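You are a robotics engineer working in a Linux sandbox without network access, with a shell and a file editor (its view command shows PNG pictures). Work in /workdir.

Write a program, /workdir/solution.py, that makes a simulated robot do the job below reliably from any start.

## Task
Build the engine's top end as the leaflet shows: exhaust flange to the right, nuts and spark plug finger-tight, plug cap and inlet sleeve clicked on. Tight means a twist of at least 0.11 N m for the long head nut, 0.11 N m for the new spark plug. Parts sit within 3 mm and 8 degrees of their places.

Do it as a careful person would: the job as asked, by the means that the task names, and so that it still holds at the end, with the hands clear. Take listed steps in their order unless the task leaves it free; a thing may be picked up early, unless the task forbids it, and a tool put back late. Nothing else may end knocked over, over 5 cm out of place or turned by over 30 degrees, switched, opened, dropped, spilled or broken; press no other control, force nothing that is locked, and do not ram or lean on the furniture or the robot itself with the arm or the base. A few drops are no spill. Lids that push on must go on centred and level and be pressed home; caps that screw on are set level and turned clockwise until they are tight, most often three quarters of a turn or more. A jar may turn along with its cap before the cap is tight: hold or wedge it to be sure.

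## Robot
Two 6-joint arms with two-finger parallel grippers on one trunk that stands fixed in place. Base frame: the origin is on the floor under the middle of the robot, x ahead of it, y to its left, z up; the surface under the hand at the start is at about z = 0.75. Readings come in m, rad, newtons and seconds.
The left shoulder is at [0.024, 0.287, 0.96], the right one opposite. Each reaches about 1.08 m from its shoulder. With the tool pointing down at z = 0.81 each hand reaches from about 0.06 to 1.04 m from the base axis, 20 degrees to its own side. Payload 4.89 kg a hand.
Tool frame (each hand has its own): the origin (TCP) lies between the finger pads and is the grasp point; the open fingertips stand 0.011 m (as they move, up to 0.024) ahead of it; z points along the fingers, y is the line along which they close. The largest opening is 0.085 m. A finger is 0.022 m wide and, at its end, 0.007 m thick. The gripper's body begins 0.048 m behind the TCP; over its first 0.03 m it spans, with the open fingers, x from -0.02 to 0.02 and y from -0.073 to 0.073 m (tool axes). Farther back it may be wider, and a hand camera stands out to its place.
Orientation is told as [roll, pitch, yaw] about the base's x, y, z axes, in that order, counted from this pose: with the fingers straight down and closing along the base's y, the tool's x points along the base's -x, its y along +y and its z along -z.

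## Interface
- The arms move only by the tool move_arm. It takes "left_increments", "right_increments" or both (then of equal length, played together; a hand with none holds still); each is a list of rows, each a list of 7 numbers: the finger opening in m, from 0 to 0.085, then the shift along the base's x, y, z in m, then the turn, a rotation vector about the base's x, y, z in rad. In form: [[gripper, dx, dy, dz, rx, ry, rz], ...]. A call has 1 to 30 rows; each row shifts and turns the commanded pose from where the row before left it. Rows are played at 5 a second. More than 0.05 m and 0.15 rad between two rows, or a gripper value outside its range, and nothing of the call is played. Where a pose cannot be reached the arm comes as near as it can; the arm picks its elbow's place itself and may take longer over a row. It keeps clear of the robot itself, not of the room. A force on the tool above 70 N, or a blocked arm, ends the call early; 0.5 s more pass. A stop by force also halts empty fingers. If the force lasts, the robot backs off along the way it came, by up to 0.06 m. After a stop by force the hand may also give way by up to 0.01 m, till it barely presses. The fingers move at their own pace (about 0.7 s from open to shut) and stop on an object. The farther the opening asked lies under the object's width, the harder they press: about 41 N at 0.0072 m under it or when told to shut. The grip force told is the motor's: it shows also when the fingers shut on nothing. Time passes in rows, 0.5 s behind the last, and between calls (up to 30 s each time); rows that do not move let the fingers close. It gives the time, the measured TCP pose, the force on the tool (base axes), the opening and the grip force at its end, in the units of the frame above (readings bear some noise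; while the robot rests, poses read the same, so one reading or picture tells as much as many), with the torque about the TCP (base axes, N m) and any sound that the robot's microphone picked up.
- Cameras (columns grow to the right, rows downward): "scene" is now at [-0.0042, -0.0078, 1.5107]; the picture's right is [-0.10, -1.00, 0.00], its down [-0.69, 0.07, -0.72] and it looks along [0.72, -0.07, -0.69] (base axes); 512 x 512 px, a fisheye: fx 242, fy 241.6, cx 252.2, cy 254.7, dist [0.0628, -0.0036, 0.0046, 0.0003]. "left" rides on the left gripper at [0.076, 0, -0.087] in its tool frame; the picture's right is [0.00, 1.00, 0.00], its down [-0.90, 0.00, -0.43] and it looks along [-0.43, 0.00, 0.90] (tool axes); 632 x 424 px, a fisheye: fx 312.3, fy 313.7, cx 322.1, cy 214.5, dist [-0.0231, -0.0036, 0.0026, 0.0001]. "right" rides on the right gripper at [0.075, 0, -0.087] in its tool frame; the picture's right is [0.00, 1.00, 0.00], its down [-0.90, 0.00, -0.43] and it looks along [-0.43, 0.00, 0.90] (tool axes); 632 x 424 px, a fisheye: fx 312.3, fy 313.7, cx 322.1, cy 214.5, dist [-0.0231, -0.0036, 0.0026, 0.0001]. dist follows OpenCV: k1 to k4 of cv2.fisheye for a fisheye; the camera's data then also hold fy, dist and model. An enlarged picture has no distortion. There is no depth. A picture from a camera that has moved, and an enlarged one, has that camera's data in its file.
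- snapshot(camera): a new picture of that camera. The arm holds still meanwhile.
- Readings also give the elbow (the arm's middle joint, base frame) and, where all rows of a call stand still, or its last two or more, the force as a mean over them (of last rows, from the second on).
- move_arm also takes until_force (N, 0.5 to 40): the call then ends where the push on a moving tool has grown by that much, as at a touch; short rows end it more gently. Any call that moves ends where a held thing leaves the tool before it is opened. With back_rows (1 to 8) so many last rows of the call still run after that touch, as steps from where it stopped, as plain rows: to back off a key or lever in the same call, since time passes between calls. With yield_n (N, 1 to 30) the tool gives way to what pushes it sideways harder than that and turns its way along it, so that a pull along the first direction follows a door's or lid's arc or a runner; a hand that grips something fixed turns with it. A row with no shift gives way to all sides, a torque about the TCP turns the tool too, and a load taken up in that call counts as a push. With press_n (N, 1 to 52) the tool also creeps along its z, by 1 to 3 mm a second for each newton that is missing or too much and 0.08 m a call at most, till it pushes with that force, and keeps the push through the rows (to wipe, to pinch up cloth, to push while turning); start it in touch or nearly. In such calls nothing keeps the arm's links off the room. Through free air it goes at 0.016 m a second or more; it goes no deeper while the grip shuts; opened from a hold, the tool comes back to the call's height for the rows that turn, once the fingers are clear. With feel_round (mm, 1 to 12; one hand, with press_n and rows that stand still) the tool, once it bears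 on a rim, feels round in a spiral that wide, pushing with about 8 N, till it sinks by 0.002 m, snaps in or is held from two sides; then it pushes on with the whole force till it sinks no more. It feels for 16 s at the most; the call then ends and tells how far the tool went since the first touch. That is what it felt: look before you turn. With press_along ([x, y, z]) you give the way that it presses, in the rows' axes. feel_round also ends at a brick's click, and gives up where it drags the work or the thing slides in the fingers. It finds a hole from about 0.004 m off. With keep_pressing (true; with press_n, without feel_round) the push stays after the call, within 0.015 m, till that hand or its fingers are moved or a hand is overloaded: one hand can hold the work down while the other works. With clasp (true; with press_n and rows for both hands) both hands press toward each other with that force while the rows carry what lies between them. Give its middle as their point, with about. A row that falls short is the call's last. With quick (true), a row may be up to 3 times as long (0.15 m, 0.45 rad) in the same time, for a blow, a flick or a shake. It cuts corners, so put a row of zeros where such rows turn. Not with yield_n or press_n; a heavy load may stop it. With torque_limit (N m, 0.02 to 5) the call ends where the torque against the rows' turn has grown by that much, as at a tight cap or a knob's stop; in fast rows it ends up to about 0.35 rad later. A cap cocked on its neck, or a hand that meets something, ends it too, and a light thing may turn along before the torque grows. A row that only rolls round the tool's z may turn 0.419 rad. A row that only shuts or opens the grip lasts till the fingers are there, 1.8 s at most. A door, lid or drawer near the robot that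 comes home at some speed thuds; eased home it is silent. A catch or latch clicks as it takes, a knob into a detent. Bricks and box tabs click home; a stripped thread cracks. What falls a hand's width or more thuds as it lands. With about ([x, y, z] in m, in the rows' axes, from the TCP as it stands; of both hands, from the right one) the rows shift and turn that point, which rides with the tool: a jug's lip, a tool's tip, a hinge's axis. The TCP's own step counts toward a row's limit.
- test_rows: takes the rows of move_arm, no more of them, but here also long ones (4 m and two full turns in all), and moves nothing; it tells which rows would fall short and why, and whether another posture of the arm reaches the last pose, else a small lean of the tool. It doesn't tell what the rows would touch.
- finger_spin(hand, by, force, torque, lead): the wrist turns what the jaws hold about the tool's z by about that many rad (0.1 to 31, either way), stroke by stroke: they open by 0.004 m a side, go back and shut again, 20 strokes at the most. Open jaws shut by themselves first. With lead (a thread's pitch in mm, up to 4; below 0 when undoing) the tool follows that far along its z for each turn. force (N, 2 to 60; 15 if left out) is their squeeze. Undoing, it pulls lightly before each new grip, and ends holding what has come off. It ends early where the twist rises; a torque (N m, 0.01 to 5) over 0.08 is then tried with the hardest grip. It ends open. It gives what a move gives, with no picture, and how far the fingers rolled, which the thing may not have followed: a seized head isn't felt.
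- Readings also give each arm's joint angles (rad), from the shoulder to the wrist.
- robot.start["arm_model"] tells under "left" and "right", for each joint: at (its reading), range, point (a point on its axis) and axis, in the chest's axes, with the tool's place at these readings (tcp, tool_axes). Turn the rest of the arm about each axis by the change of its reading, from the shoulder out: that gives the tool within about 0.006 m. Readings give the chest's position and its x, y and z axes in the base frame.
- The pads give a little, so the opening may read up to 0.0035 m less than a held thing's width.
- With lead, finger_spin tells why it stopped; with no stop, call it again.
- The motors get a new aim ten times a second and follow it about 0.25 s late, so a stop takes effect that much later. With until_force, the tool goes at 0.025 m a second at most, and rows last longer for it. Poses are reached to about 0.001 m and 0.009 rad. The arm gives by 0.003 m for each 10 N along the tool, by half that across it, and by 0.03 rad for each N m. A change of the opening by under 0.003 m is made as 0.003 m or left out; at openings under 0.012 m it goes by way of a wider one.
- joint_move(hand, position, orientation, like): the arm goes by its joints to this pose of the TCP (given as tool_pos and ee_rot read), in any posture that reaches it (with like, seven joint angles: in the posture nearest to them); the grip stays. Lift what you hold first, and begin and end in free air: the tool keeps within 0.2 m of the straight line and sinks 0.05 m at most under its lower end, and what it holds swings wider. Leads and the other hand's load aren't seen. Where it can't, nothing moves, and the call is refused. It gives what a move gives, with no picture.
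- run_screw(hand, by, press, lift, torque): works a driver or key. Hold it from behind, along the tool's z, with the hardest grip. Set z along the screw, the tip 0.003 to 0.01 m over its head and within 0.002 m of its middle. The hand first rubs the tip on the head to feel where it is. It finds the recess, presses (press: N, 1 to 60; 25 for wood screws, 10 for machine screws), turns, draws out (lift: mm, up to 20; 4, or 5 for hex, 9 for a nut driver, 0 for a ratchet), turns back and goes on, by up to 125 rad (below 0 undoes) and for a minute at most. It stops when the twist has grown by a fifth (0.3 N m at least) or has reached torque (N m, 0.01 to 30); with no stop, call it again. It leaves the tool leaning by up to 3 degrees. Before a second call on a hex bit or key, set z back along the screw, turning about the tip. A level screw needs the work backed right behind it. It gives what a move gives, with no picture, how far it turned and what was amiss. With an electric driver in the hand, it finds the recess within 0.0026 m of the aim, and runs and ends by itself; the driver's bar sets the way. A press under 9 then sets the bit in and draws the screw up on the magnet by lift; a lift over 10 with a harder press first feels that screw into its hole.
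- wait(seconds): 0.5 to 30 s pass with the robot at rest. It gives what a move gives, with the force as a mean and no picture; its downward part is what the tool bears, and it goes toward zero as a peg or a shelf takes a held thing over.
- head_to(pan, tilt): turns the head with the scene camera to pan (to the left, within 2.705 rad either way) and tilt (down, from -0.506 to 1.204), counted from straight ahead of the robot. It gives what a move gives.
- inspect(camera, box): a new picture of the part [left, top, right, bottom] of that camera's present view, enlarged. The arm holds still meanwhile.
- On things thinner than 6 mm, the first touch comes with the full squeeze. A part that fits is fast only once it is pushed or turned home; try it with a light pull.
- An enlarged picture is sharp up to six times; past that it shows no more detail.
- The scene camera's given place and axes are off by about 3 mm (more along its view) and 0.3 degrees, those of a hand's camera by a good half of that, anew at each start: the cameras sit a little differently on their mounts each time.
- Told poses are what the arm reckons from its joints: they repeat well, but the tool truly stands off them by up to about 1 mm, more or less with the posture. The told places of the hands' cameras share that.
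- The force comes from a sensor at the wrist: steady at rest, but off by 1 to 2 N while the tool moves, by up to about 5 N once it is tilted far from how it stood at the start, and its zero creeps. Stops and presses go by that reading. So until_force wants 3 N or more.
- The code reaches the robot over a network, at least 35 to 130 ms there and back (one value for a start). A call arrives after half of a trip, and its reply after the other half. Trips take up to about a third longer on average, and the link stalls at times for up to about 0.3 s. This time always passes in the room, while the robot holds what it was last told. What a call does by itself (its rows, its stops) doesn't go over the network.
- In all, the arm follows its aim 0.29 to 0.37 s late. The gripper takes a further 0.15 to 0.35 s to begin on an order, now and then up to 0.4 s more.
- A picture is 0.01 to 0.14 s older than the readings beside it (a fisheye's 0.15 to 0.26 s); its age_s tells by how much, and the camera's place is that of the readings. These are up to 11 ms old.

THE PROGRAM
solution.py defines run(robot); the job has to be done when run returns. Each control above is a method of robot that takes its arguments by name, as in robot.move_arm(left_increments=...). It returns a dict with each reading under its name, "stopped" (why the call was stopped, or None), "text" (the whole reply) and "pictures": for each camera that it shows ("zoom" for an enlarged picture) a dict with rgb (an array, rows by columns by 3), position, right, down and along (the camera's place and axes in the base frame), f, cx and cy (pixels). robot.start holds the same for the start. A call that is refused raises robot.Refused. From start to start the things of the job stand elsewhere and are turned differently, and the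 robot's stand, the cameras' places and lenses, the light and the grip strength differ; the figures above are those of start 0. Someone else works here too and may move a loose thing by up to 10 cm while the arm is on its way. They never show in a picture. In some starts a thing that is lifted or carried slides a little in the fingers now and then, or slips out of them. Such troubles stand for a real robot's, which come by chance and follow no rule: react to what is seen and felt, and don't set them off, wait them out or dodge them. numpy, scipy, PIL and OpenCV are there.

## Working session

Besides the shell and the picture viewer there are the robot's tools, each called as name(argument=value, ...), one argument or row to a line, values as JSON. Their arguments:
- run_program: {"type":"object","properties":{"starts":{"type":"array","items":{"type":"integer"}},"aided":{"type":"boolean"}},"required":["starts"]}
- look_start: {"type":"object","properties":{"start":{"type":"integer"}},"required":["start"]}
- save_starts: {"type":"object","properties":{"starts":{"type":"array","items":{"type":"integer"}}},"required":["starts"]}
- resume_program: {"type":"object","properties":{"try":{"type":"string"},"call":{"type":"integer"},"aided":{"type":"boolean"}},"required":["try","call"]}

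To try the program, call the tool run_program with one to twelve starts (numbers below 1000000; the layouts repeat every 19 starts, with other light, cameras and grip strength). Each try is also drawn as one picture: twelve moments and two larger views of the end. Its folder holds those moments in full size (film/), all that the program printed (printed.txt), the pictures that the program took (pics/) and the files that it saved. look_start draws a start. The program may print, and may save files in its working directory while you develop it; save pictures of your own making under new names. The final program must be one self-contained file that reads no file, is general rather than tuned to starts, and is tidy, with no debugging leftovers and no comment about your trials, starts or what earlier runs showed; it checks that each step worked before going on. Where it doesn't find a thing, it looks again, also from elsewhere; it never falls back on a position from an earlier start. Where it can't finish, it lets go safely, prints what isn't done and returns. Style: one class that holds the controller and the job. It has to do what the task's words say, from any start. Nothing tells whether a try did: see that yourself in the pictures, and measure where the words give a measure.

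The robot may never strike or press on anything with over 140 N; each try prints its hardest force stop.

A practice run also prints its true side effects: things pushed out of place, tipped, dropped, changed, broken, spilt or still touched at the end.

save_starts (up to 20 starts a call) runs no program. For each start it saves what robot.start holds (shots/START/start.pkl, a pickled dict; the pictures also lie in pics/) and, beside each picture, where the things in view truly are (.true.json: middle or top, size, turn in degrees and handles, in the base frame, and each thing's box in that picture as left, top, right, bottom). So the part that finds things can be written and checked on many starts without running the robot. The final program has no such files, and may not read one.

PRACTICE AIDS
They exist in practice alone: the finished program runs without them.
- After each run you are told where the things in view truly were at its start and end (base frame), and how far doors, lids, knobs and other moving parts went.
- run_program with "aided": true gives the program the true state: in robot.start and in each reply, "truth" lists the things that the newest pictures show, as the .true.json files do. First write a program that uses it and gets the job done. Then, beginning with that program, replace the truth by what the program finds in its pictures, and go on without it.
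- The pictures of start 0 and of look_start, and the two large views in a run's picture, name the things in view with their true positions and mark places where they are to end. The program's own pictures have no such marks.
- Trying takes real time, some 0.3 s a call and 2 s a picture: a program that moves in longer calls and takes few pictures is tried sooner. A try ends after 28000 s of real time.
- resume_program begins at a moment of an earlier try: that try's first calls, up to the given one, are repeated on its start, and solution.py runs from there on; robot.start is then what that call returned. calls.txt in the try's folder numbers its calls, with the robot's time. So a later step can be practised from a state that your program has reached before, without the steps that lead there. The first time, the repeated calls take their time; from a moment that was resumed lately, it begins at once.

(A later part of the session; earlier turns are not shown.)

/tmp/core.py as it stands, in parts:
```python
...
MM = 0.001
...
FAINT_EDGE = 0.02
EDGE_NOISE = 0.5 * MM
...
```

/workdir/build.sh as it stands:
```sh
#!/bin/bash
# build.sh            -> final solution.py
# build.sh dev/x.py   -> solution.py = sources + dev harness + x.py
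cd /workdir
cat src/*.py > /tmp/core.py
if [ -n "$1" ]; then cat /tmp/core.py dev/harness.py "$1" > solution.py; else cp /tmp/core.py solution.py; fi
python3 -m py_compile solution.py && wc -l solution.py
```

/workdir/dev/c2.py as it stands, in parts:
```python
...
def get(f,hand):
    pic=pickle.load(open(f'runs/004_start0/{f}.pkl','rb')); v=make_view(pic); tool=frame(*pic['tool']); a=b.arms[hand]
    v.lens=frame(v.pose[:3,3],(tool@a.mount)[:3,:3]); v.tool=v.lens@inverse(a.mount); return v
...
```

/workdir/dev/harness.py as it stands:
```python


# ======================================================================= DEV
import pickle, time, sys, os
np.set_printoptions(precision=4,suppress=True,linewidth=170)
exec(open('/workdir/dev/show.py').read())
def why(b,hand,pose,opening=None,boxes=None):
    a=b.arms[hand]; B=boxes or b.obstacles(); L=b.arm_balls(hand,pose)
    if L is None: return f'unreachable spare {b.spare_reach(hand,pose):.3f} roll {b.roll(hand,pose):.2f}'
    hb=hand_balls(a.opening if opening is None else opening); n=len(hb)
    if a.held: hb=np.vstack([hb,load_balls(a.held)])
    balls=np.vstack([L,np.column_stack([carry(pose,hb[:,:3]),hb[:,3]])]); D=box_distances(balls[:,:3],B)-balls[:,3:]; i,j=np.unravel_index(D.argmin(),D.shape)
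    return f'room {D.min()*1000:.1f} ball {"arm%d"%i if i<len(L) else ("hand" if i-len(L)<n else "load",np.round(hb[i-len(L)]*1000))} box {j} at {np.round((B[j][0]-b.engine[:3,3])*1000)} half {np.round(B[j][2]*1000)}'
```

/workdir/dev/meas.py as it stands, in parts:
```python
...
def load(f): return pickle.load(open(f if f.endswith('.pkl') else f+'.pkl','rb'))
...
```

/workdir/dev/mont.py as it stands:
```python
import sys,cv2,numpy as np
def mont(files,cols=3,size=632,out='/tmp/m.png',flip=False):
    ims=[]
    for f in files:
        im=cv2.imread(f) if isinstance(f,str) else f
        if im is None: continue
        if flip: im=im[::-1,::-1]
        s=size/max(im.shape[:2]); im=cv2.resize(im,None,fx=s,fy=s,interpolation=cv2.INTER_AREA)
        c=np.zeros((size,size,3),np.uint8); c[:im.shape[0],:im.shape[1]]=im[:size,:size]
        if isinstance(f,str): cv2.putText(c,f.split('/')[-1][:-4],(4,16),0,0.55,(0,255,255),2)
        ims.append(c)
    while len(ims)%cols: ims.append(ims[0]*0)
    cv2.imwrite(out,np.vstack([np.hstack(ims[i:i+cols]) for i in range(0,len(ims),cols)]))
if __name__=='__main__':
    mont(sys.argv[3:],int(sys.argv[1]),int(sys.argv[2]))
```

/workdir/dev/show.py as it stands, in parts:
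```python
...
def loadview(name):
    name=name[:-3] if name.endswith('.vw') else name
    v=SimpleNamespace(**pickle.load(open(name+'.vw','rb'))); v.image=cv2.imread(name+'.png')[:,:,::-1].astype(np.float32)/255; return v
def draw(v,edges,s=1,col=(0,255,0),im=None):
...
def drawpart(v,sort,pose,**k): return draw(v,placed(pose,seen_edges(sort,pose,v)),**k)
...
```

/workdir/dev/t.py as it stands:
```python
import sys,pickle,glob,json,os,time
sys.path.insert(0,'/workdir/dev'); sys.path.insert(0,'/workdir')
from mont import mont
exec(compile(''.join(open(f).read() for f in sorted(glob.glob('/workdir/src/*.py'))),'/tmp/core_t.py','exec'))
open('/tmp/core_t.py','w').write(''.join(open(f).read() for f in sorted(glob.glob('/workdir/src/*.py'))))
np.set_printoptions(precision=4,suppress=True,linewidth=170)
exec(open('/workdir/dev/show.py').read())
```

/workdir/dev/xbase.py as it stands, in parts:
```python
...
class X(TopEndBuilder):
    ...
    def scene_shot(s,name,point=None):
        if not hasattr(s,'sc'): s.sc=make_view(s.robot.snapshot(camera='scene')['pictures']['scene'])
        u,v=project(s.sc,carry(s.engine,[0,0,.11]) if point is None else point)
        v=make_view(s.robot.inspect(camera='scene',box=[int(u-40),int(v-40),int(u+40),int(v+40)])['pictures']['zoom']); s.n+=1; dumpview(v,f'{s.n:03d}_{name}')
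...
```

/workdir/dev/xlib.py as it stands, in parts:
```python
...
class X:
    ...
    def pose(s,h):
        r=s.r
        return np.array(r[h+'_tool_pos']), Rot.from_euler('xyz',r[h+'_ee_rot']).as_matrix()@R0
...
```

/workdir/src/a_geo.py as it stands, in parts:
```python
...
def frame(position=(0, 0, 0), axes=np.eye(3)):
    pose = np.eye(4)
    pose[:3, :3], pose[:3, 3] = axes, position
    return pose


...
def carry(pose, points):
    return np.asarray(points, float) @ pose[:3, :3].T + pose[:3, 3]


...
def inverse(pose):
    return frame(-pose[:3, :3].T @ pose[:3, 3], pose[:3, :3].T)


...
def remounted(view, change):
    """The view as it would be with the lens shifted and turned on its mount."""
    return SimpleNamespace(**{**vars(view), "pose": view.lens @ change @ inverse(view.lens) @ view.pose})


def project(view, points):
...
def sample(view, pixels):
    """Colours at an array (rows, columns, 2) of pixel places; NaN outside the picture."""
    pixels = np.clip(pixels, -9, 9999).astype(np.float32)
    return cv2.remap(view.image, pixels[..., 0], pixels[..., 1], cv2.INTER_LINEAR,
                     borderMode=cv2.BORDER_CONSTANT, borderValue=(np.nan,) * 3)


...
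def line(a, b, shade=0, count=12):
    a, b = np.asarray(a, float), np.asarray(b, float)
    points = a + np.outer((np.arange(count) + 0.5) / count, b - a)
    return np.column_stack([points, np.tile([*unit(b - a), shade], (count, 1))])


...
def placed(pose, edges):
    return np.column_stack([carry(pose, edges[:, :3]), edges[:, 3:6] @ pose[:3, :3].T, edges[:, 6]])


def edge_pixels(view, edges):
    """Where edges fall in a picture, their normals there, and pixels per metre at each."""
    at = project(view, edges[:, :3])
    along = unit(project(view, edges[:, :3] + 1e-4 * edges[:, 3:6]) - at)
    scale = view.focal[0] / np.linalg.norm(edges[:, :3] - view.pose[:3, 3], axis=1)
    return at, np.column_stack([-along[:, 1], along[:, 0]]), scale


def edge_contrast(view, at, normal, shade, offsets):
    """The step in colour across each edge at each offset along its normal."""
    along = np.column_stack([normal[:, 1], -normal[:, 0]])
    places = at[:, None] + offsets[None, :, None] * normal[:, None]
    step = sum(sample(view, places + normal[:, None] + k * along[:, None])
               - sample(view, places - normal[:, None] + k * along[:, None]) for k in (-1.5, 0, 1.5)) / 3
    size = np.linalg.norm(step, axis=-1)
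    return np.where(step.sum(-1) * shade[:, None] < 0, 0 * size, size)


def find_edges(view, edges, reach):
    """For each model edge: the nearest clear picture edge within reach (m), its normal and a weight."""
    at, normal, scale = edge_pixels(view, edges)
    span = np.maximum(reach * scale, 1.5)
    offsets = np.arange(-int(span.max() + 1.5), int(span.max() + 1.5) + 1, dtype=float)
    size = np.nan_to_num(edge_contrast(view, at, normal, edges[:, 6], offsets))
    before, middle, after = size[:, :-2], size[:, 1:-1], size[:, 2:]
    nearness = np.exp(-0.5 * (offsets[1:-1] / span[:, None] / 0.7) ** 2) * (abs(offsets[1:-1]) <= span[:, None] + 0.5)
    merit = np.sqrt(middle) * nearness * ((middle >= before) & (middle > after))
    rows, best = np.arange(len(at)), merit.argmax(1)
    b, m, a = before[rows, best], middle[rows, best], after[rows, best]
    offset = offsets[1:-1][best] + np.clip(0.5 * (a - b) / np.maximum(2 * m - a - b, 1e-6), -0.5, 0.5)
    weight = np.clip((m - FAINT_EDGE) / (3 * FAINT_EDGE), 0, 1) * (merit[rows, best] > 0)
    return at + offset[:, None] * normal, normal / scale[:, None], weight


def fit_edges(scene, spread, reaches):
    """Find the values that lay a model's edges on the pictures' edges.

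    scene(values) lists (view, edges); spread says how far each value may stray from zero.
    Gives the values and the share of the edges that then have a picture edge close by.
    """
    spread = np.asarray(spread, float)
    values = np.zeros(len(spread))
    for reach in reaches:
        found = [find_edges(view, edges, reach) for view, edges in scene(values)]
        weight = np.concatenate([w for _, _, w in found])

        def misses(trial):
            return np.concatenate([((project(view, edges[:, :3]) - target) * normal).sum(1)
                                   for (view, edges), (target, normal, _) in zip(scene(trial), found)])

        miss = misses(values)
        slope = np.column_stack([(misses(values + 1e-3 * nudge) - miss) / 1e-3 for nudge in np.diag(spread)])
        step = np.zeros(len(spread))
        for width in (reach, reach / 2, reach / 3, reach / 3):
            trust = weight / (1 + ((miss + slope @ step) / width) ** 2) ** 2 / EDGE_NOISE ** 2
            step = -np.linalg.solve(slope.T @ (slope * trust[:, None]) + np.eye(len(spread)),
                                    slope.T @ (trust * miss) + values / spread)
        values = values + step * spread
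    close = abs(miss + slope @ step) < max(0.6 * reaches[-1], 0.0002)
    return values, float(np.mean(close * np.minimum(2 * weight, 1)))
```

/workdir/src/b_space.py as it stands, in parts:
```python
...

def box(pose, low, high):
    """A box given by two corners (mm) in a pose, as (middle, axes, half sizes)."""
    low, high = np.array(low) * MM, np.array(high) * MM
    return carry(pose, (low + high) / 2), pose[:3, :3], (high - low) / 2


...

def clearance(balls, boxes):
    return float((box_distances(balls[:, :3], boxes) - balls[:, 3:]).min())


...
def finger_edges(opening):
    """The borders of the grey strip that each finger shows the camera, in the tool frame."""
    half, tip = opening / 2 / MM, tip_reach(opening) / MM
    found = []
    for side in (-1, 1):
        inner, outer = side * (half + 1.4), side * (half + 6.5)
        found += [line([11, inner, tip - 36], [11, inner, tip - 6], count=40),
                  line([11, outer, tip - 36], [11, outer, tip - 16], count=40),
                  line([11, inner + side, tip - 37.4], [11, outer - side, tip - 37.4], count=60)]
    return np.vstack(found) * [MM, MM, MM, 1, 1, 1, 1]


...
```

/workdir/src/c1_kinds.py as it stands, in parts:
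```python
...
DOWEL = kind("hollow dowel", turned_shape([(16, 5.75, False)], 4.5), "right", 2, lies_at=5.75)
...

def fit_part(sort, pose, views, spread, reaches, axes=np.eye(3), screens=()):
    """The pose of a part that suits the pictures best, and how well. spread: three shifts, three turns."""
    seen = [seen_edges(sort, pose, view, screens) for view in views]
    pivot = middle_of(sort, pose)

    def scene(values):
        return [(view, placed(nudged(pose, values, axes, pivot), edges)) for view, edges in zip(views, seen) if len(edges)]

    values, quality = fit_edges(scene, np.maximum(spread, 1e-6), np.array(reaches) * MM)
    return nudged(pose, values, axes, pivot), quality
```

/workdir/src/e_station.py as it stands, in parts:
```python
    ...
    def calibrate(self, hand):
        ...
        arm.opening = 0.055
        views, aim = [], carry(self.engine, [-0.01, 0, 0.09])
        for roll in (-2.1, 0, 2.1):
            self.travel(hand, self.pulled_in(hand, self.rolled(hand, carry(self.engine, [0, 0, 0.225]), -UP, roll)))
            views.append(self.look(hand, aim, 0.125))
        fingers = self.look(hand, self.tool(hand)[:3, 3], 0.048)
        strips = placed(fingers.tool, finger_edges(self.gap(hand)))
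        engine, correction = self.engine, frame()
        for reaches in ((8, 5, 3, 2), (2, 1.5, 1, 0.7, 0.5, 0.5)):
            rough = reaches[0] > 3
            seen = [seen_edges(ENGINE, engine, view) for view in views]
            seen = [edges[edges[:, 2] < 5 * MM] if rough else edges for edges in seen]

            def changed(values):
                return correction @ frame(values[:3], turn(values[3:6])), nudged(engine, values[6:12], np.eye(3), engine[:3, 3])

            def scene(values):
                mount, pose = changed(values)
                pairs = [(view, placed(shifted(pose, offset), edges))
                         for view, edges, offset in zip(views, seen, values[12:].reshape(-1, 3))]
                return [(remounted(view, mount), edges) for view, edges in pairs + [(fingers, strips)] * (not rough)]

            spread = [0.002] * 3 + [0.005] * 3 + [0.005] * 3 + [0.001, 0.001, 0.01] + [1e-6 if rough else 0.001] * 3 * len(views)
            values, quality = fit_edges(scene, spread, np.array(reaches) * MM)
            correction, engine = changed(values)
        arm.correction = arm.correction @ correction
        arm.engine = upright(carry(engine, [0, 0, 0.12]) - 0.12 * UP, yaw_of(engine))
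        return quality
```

```bash
cd /workdir/runs/010_start0 && head -19 printed.txt | cut -c1-200; ls *.png | tr '\n' ' '; python3 ../../dev/mont.py 4 480 002*.png 004*fit.png 005*fit.png 006*.png 013*.png 014*.png 018*fit.png 020*.png
```

```text
cal 0.7654095888137817 [ 0.7742 -0.0694  0.7478] [0.4018 1.3915 0.6723]
cal 0.8969771265983582 [ 0.7743 -0.0692  0.7503] [0.1178 1.5532 3.1076]
STATE cal 43.8
hollow dowel q 0.77 [ 0.6628 -0.3103  0.75  ]
hollow dowel q2 0.51 [ 0.663  -0.3104  0.7502]
  62.0 hover: rel [-111.3 -240.9   43. ] miss [0.2 0.2 0.5] F [ 0.4 -0.1  0.3] M [0.03 0.07 0.01] gap 24.4 grip 0.0 
  64.5 down False: rel [-111.  -241.2   30.4] miss [ 0.5 -0.1 -0.1] F [0.8 0.  0.3] M [0.01 0.12 0.03] gap 24.4 grip 0.2 
  66.4 closed: rel [-111.  -241.2   30.4] miss [ 0.5 -0.1 -0.1] F [ 0.4 -0.2  0.3] M [0.04 0.05 0.04] gap 11.6 grip 41.0 
  68.3 lifted: rel [-111.3 -241.2   70.5] miss [ 0.2 -0.1 -0. ] F [ 0.5  0.  -0.2] M [-0.02  0.07  0.  ] gap 11.6 grip 40.7 
  inhand q 0.63 shift [-1.3504 -0.3578  0.928 ] turn [-0.0023  0.0048 -0.0001]
  inhand q 0.63 shift [-0.2274  0.0861 -0.0626] turn [0.     0.0004 0.    ]
  target q 0.48 [ 0.2171 -0.8996  0.1413] 0.001
  79.0 above: rel [-31.5  32.5 186. ] miss [-0.2 -0.2  0.4] F [ 0.3  0.4 -0.4] M [-0.06  0.04  0.02] gap 11.6 grip 41.0 
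  91.0 spiral: rel [-33.4  32.5 105.4] miss [0. 0. 0.] F [0.3 0.1 0. ] M [0.01 0.06 0.01] gap 11.6 grip 40.3 the right tool went since the first touch: [-0.002, -0.0001, -0.0782]
  92.1 dowel down False: rel [-33.4  32.5 105.4] miss [ 0.   0.  -0.2] F [0.2 0.  0.2] M [0.01 0.04 0.01] gap 11.6 grip 40.7 
  94.9 released: rel [-33.4  32.5 105.4] miss [ 0.   0.  -0.2] F [0.1 0.  0.4] M [0.01 0.03 0.01] gap 21.6 grip 0.1 
hollow dowel q 0.62 [ 0.6853 -0.3452  0.75  ]
hollow dowel q2 0.59 [ 0.6851 -0.3451  0.749 ]
 106.3 hover: rel [ -89.5 -275.6   41.9] miss [-0.1  0.2  0.6] F [-0.3 -0.6  0.1] M [ 0.09 -0.04  0.01] gap 24.4 grip 0.1 
001_m.png 002_m2.png 003_inhand.png 003_inhand_fit.png 004_inhand.png 004_inhand_fit.png 005_target.png 005_target_fit.png 006_dowel_spiral.png 007_m.png 008_m2.png 009_inhand.png 009_inhand_fit.png 010_inhand.png 010_inhand_fit.png 011_target.png 011_target_fit.png 012_dowel_spiral.png 013_m.png 014_m2.png 015_inhand.png 015_inhand_fit.png 016_inhand.png 016_inhand_fit.png 017_inhand.png 017_inhand_fit.png 018_target.png 018_target_fit.png 019_inhand.png 019_inhand_fit.png 020_gasket_done.png film.png 
```

View /tmp/m.png

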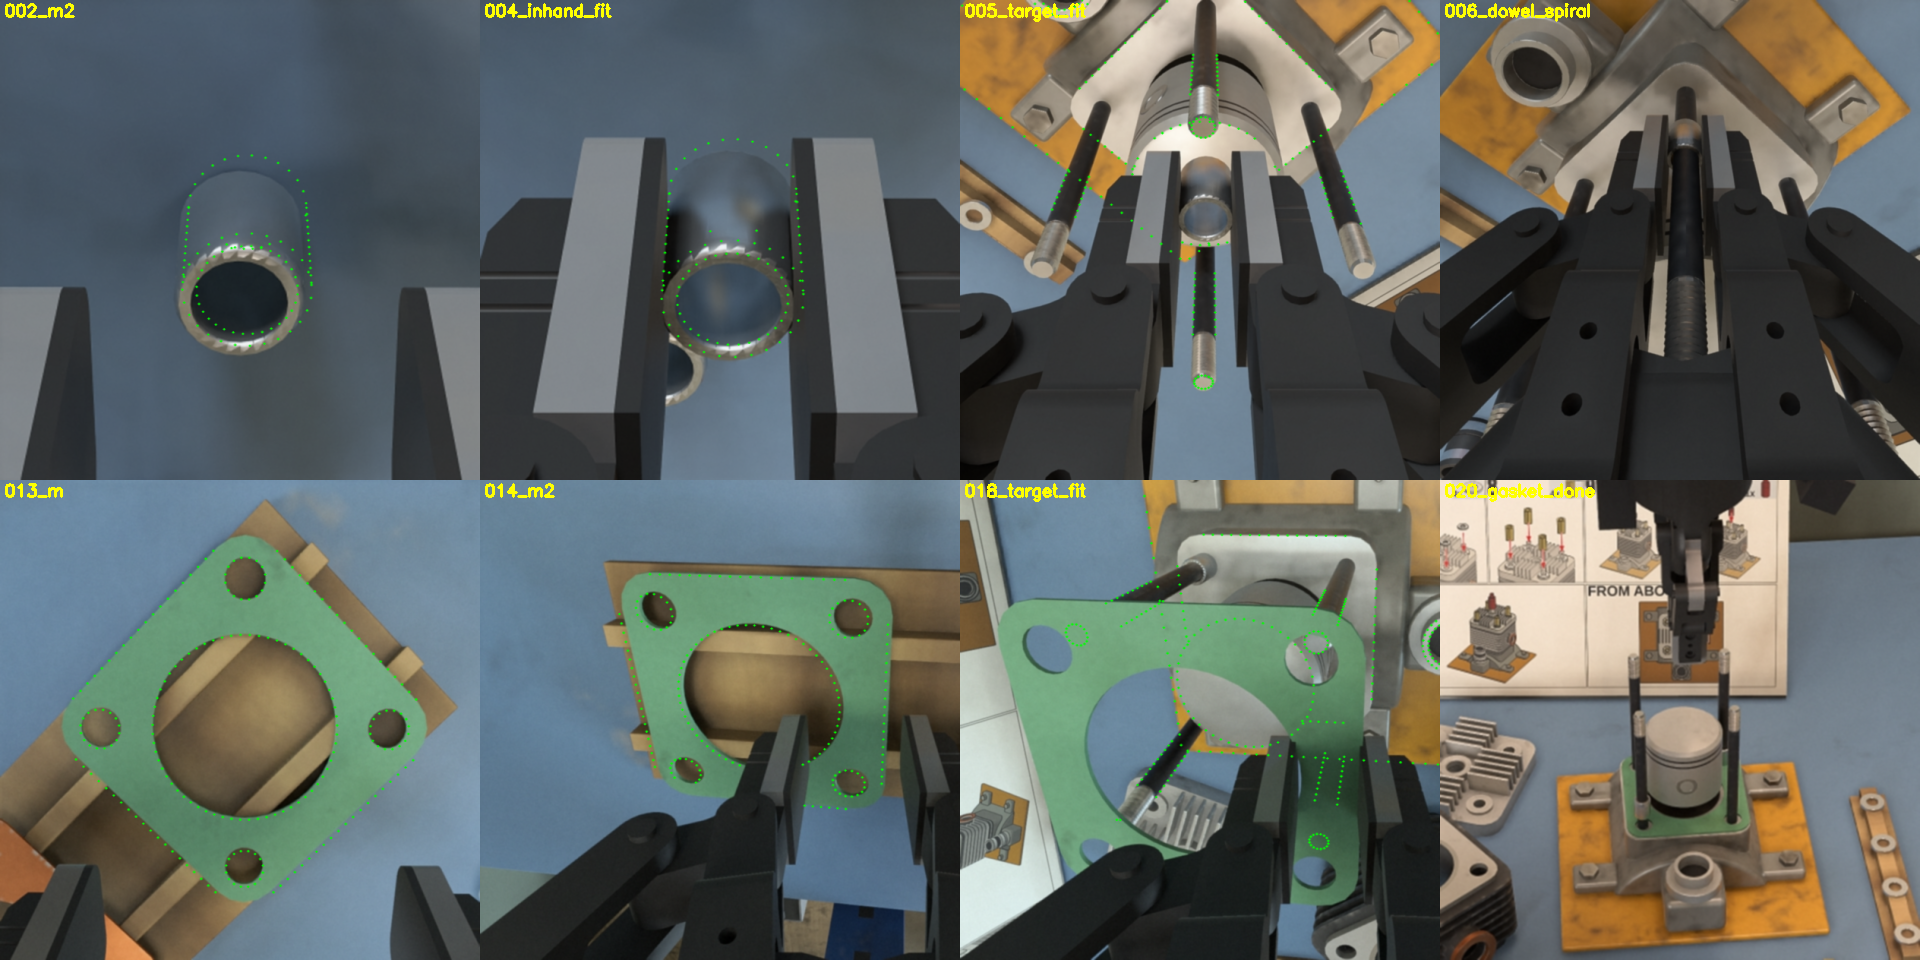

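```bash
cd /workdir/runs/010_start0 && python3 - <<'E'
import cv2,numpy as np
a=cv2.imread('020_gasket_done.png')[280:500,200:420]; b=cv2.imread('018_target.png')[40:260,200:420]; c=cv2.imread('019_inhand.png')
cv2.imwrite('/tmp/m.png',np.hstack([cv2.resize(x,(632,632),interpolation=cv2.INTER_CUBIC) for x in (b,c,a)]))
E
ls film; tail -5 calls.txt
```

```text
00_0s.png
01_14s.png
02_32s.png
03_44s.png
04_61s.png
05_73s.png
06_97s.png
07_111s.png
08_136s.png
09_160s.png
10_195s.png
11_199s.png
93 194.8 s move_arm
94 195.9 s move_arm
95 198.5 s move_arm
96 198.5 s snapshot
97 198.6 s inspect
```

View /tmp/m.png

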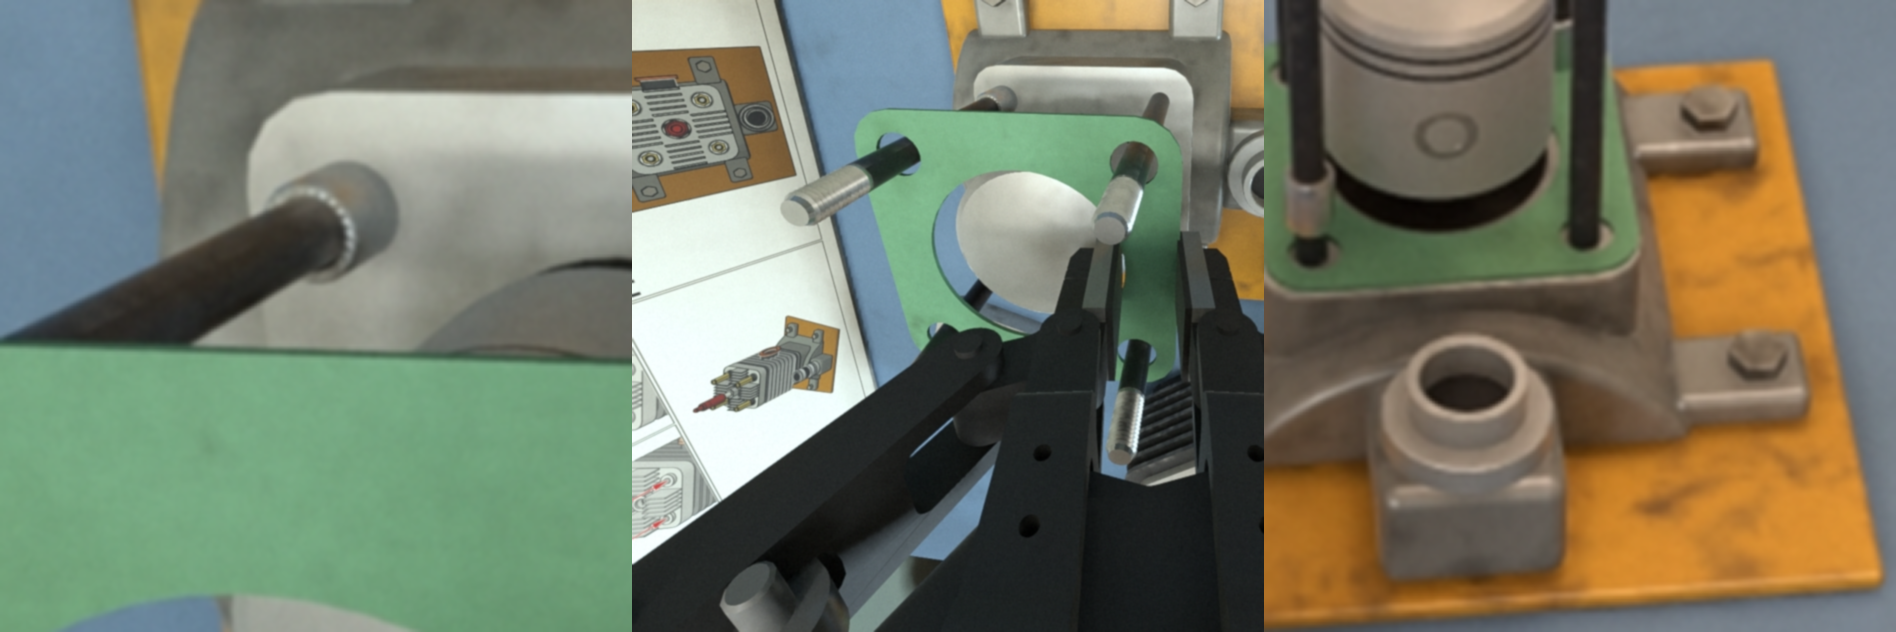

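```bash
cd /workdir && grep -E " (43.8|142.6|176.6|198.6) s" runs/010_start0/calls.txt; cp dev/xbase.py dev/x3.py; cat >> dev/x3.py <<'E'
def run(robot):
    x=X(robot,'/workdir/runs/010_start0/dowels.state')
    x.scene_shot('dowels')
E
./build.sh dev/x3.py
```

```text
14 43.8 s move_arm
67 142.6 s move_arm
81 176.6 s move_arm
82 176.6 s inspect
97 198.6 s inspect
863 solution.py
```

resume_program(
  try="010_start0",
  call=67,
)

```text
start 0: the program ran to its end; ended at 143 s after 2 calls; force stops 0; side effects: none; picture: runs/011_start0/film.png
truly, at the start (base frame, m): green foot gasket middle [0.805, 0.265, 0.763], turned -90.0 degrees; cylinder barrel middle [0.687, 0.119, 0.785], turned -142.0 degrees; copper head gasket middle [0.682, 0.265, 0.763], turned -90.0 degrees; cylinder head middle [0.855, 0.105, 0.765], turned 160.0 degrees; hollow dowel middle [0.664, -0.312, 0.758], turned -89.0 degrees; hollow dowel middle [0.685, -0.345, 0.758], turned 71.0 degrees; head washer middle [0.743, -0.218, 0.763], turned -90.0 degrees; head washer middle [0.651, -0.218, 0.763], turned -90.0 degrees; head washer middle [0.697, -0.218, 0.763], turned -90.0 degrees; head washer middle [0.789, -0.218, 0.763], turned -90.0 degrees; long head nut middle [0.622, -0.158, 0.756], turned 84.0 degrees; long head nut middle [0.646, -0.271, 0.756], turned 130.0 degrees; long head nut middle [0.85, -0.34, 0.756], turned 0.0 degrees; long head nut middle [0.819, -0.275, 0.756], turned 53.0 degrees; new spark plug middle [0.683, -0.541, 0.76], turned -117.0 degrees; red plug cap middle [0.788, -0.367, 0.76], turned -49.0 degrees
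truly, at the end (base frame, m): green foot gasket middle [0.805, 0.265, 0.763], turned -90.0 degrees; cylinder barrel middle [0.687, 0.119, 0.785], turned -142.0 degrees; copper head gasket middle [0.682, 0.265, 0.763], turned -90.0 degrees; cylinder head middle [0.855, 0.105, 0.765], turned 160.0 degrees; hollow dowel middle [0.743, -0.038, 0.817], turned -87.0 degrees; hollow dowel middle [0.808, -0.102, 0.806], turned 81.0 degrees; head washer middle [0.743, -0.218, 0.763], turned -90.0 degrees; head washer middle [0.651, -0.218, 0.763], turned -90.0 degrees; head washer middle [0.697, -0.218, 0.763], turned -90.0 degrees; head washer middle [0.789, -0.218, 0.763], turned -90.0 degrees; long head nut middle [0.622, -0.158, 0.756], turned 84.0 degrees; long head nut middle [0.646, -0.271, 0.756], turned 130.0 degrees; long head nut middle [0.85, -0.34, 0.756], turned 0.0 degrees; long head nut middle [0.819, -0.275, 0.756], turned 53.0 degrees; new spark plug middle [0.683, -0.541, 0.76], turned -117.0 degrees; red plug cap middle [0.788, -0.367, 0.76], turned -49.0 degrees
```

```bash
cd /workdir
python3 - <<'E'
p='/workdir/src/a_geo.py'; s=open(p).read()
a=s.index('def edge_contrast')
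s=s[:a]+'''def edge_contrast(view, at, normal, shade, offsets):
    """The step in colour across each edge at offsets (pixels) along its normal."""
    along = np.column_stack([normal[:, 1], -normal[:, 0]])
    places = at[:, None] + offsets[..., None] * normal[:, None]
    step = sum(sample(view, places + normal[:, None] + k * along[:, None])
               - sample(view, places - normal[:, None] + k * along[:, None]) for k in (-1.5, 0, 1.5)) / 3
    size = np.nan_to_num(np.linalg.norm(step, axis=-1))
    return np.where(step.sum(-1) * shade[:, None] < 0, 0, size)


def find_edges(view, edges, reach):
    """For each model edge: the nearest clear picture edge within reach, its normal and a weight."""
    at, normal, scale = edge_pixels(view, edges)
    span = np.maximum(reach * scale, 1.5)
    offsets = np.arange(-int(span.max() + 1.5), int(span.max() + 1.5) + 1, dtype=float)
    size = edge_contrast(view, at, normal, edges[:, 6], offsets)
    before, middle, after = size[:, :-2], size[:, 1:-1], size[:, 2:]
    nearness = np.exp(-0.5 * (offsets[1:-1] / span[:, None] / 0.7) ** 2) * (abs(offsets[1:-1]) <= span[:, None] + 0.5)
    merit = np.sqrt(middle) * nearness * ((middle >= before) & (middle > after))
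    rows, best = np.arange(len(at)), merit.argmax(1)
    b, m, a = before[rows, best], middle[rows, best], after[rows, best]
    offset = offsets[1:-1][best] + np.clip(0.5 * (a - b) / np.maximum(2 * m - a - b, 1e-6), -0.5, 0.5)
    weight = np.clip((m - FAINT_EDGE) / (3 * FAINT_EDGE), 0, 1) * (merit[rows, best] > 0)
    return at + offset[:, None] * normal, normal / scale[:, None], weight


def linearise(scene, values, spread, targets):
    """How far each edge lies from its target along the normal, and how that grows with each value."""
    def misses(trial):
        return np.concatenate([((project(view, edges[:, :3]) - target) * normal).sum(1)
                               for (view, edges), (target, normal, *_) in zip(scene(trial), targets)])

    miss = misses(values)
    return miss, np.column_stack([(misses(values + 1e-3 * nudge) - miss) / 1e-3 for nudge in np.diag(spread)])


def sweep_edges(scene, spread):
    """Try thousands of values within the spread and give those at which most edges show."""
    pairs = scene(0 * spread)
    pixels = [edge_pixels(view, edges) for view, edges in pairs]
    _, slope = linearise(scene, 0 * spread, spread, [(at, normal / scale[:, None]) for at, normal, scale in pixels])
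    size = np.sqrt(np.mean((slope ** 2).sum(1)))
    step = max(0.1 * MM, size / 30)
    offsets = np.arange(-120, 121) * step
    shown = np.vstack([edge_contrast(view, at, normal, edges[:, 6], np.outer(scale, offsets))
                       for (view, edges), (at, normal, scale) in zip(pairs, pixels)])
    shown = np.tanh(shown / (5 * FAINT_EDGE)).astype(np.float32)
    dice = np.random.default_rng(0)
    rows = dice.permutation(len(slope))[:400]
    trials = dice.normal(size=(3000, len(spread)))
    for blur, width in ((0.15, 0.3), (0.08, 0.12), (0.04, 0.05), (0.02, 0)):
        table = cv2.GaussianBlur(shown[rows], (41, 1), max(blur * size / step, 0.5))
        columns = np.clip(np.rint(trials @ slope[rows].T / step).astype(int) + 120, 0, 240)
        scores = table[np.arange(len(rows)), columns].mean(1) - 0.004 * (trials ** 2).sum(1)
        trials = np.repeat(trials[np.argsort(-scores)[:60]], 25, axis=0)
        trials += width * dice.normal(size=trials.shape)
    return trials[0] * spread


def fit_edges(scene, spread, reaches, sweep=True):
    """Find the values that lay a model's edges on the pictures' edges.

    scene(values) lists (view, edges); spread says how far each value may stray from zero.
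    Gives the values and the share of the edges that then have a picture edge close by.
    """
    spread = np.maximum(spread, 1e-7)
    values = sweep_edges(scene, spread) if sweep else 0 * spread
    for reach in np.array(reaches) * MM:
        found = [find_edges(view, edges, reach) for view, edges in scene(values)]
        weight = np.concatenate([w for _, _, w in found])
        miss, slope = linearise(scene, values, spread, found)
        step = np.zeros(len(spread))
        for width in (reach, reach / 2, reach / 3, reach / 3):
            trust = weight / (1 + ((miss + slope @ step) / width) ** 2) ** 2 / EDGE_NOISE ** 2
            step = -np.linalg.solve(slope.T @ (slope * trust[:, None]) + np.eye(len(spread)),
                                    slope.T @ (trust * miss) + values / spread)
        values = values + step * spread
    return values, float(np.mean((abs(miss + slope @ step) < 0.6 * reach) * np.minimum(2 * weight, 1)))
'''
open(p,'w').write(s)

p='/workdir/src/b_space.py'; s=open(p).read()
a=s.index('def box('); b=s.index('def clearance')
s=s[:a]+'''def box(pose, low, high, corner=0.0):
    """A box between two corners (mm) in a pose, its upright edges rounded by corner."""
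    low, high = np.array(low) * MM, np.array(high) * MM
    return carry(pose, (low + high) / 2), pose[:3, :3], (high - low) / 2, corner * MM


def box_distances(points, boxes):
    """Signed distances, points by boxes."""
    def outside(a, b):
        return np.hypot(np.maximum(a, 0), np.maximum(b, 0)) + np.minimum(np.maximum(a, b), 0)

    middle, axes, half, corner = (np.array(column) for column in zip(*boxes))
    x, y, z = (abs((points[None] - middle[:, None]) @ axes) - half[:, None]).T
    return outside(outside(x + corner, y + corner) - corner, z)


'''+s[b:]
s=s.replace('''        found += [line([11, inner, tip - 36], [11, inner, tip - 6], count=40),
                  line([11, outer, tip - 36], [11, outer, tip - 16], count=40),
                  line([11, inner + side, tip - 37.4], [11, outer - side, tip - 37.4], count=60)]''','''        found += [line([11, inner, tip - 36], [11, inner, tip - 6], side, 40),
                  line([11, outer, tip - 16], [11, outer, tip - 36], side, 40),
                  line([11, outer - side, tip - 37.4], [11, inner + side, tip - 37.4], side, 60)]''')
open(p,'w').write(s)

p='/workdir/src/c1_kinds.py'; s=open(p).read()
s=s.replace("def fit_part(sort, pose, views, spread, reaches, axes","def fit_part(sort, pose, views, spread, reaches=(0.8, 0.6, 0.5, 0.4), axes")
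s=s.replace("fit_edges(scene, np.maximum(spread, 1e-6), np.array(reaches) * MM)","fit_edges(scene, spread, reaches)")
open(p,'w').write(s)
E
cd dev && cat > c4.py <<'E'
from c2 import *
v=get('f40','right'); C=pickle.load(open('/tmp/cal0b.pkl','rb'))['right']; v=remounted(v,C)
e=placed(v.tool,finger_edges(.04))
for sg in(1,-1):
    e2=e.copy(); e2[:,6]*=sg; w=find_edges(v,e2,.001)[2]; print(sg,[w[a:b].mean().round(2) for a,b in((0,40),(40,80),(80,140),(140,180),(180,220),(220,280))])
# dowel in hand from many starts
v=loadview('runs/010_start0/004_inhand'); t=v.tool
rng=np.random.default_rng(1); ims=[]
for k in range(8):
    p=t@frame([rng.normal()*.0015,rng.normal()*.001,.0303],np.diag([1,-1,-1.]))
    t0=time.time(); p2,q=fit_part(DOWEL,p,[v],[.002,.001,.0005,0,.03,0],axes=t[:3,:3]); g=inverse(t)@p2
    print((inverse(t)@p)[:3,3]*1000,g[:3,3]*1000,g[0,2].round(3),round(q,2),round(time.time()-t0,2)); ims.append(drawpart(v,DOWEL,p2))
mont(ims[:3],3,632)
E
python3 c4.py
```

```text
1 [np.float32(1.0), np.float32(1.0), np.float32(1.0), np.float32(1.0), np.float32(1.0), np.float32(1.0)]
-1 [np.float32(0.0), np.float32(0.0), np.float32(0.03), np.float32(0.02), np.float32(0.0), np.float32(0.0)]Traceback (most recent call last):
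  File "/workdir/dev/c4.py", line 11, in <module>
    t0=time.time(); p2,q=fit_part(DOWEL,p,[v],[.002,.001,.0005,0,.03,0],axes=t[:3,:3]); g=inverse(t)@p2
                         ~~~~~~~~^^^^^^^^^^^^^^^^^^^^^^^^^^^^^^^^^^^^^^^^^^^^^^^^^^^^^
  File "/tmp/core_t.py", line 488, in fit_part
    seen = [seen_edges(sort, pose, view, screens) for view in views]
            ~~~~~~~~~~^^^^^^^^^^^^^^^^^^^^^^^^^^^
  File "/tmp/core_t.py", line 476, in seen_edges
    edges = unhidden(edges, eye, lambda points: box_distances(carry(pose, points), boxes).min(1) < 0)
  File "/tmp/core_t.py", line 344, in unhidden
    return edges[~inside(points.reshape(-1, 3)).reshape(len(edges), -1).any(1)]
                  ~~~~~~^^^^^^^^^^^^^^^^^^^^^^^
  File "/tmp/core_t.py", line 476, in <lambda>
    edges = unhidden(edges, eye, lambda points: box_distances(carry(pose, points), boxes).min(1) < 0)
                                                ~~~~~~~~~~~~~^^^^^^^^^^^^^^^^^^^^^^^^^^^^
  File "/tmp/core_t.py", line 290, in box_distances
    middle, axes, half, corner = (np.array(column) for column in zip(*boxes))
    ^^^^^^^^^^^^^^^^^^^^^^^^^^
ValueError: not enough values to unpack (expected 4, got 3)
```

View /tmp/m.png

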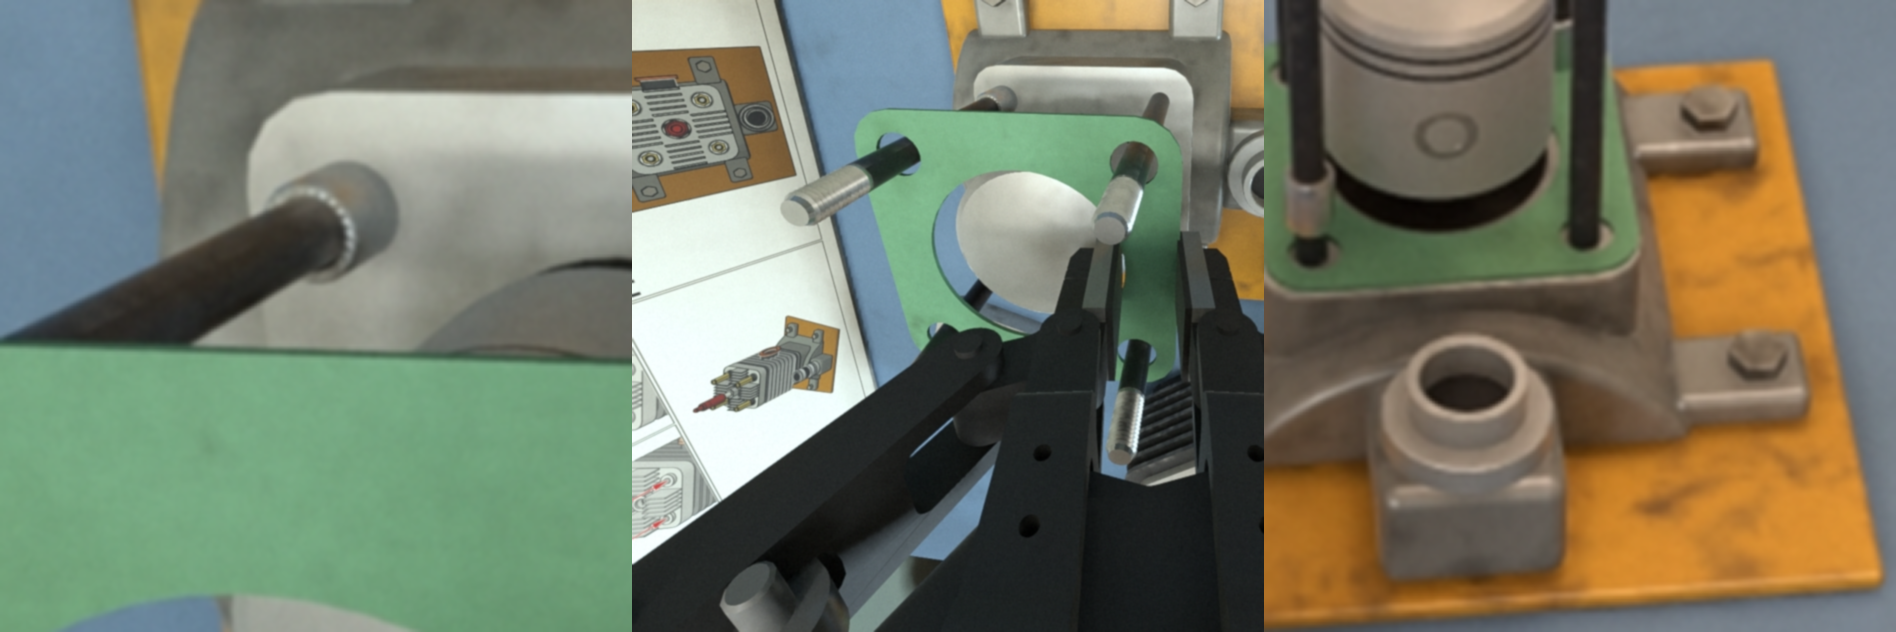

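```bash
cd /workdir && python3 - <<'E'
p='/workdir/dev/show.py'; s=open(p).read()
s=s.replace("astype(np.float32)/255; return v","astype(np.float32)/255; v.fingers=[(*b,0.0)[:4] for b in v.fingers]; return v")
open(p,'w').write(s)
p='/workdir/src/e_station.py'; s=open(p).read()
s=s.replace("for reaches in ((8, 5, 3, 2), (2, 1.5, 1, 0.7, 0.5, 0.5)):","for reaches in ((8, 5, 3, 2), (3, 3, 2, 1.5, 1, 0.7, 0.5, 0.5)):")
s=s.replace("fit_edges(scene, spread, np.array(reaches) * MM)","fit_edges(scene, spread, reaches, sweep=False)")
open(p,'w').write(s)
E
cd dev; python3 c4.py
```

```text
1 [np.float32(1.0), np.float32(1.0), np.float32(1.0), np.float32(1.0), np.float32(1.0), np.float32(1.0)]
-1 [np.float32(0.0), np.float32(0.0), np.float32(0.03), np.float32(0.02), np.float32(0.0), np.float32(0.0)]
[ 0.5184  0.8216 30.3   ] [-0.8107 -0.2385 30.2291] -0.0 0.72 0.02
[ 0.4957 -1.3032 30.3   ] [-0.044  -0.2113 30.2554] -0.003 0.57 0.03
[ 1.358   0.4464 30.3   ] [ 0.2876 -1.0561 30.2329] -0.005 0.47 0.02
[-0.8054  0.5811 30.3   ] [-0.2653 -0.2208 30.318 ] 0.0 0.56 0.02
[ 0.5469  0.2941 30.3   ] [-0.8309 -0.2544 30.2359] 0.0 0.71 0.03
[ 0.0426  0.5467 30.3   ] [-0.8112 -0.2417 30.2558] -0.0 0.72 0.03
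[-1.1047 -0.1629 30.3   ] [-0.4289 -0.1784 30.3107] -0.005 0.62 0.03
[-0.7232  0.5988 30.3   ] [-0.1109 -0.2133 30.324 ] 0.001 0.58 0.03
```

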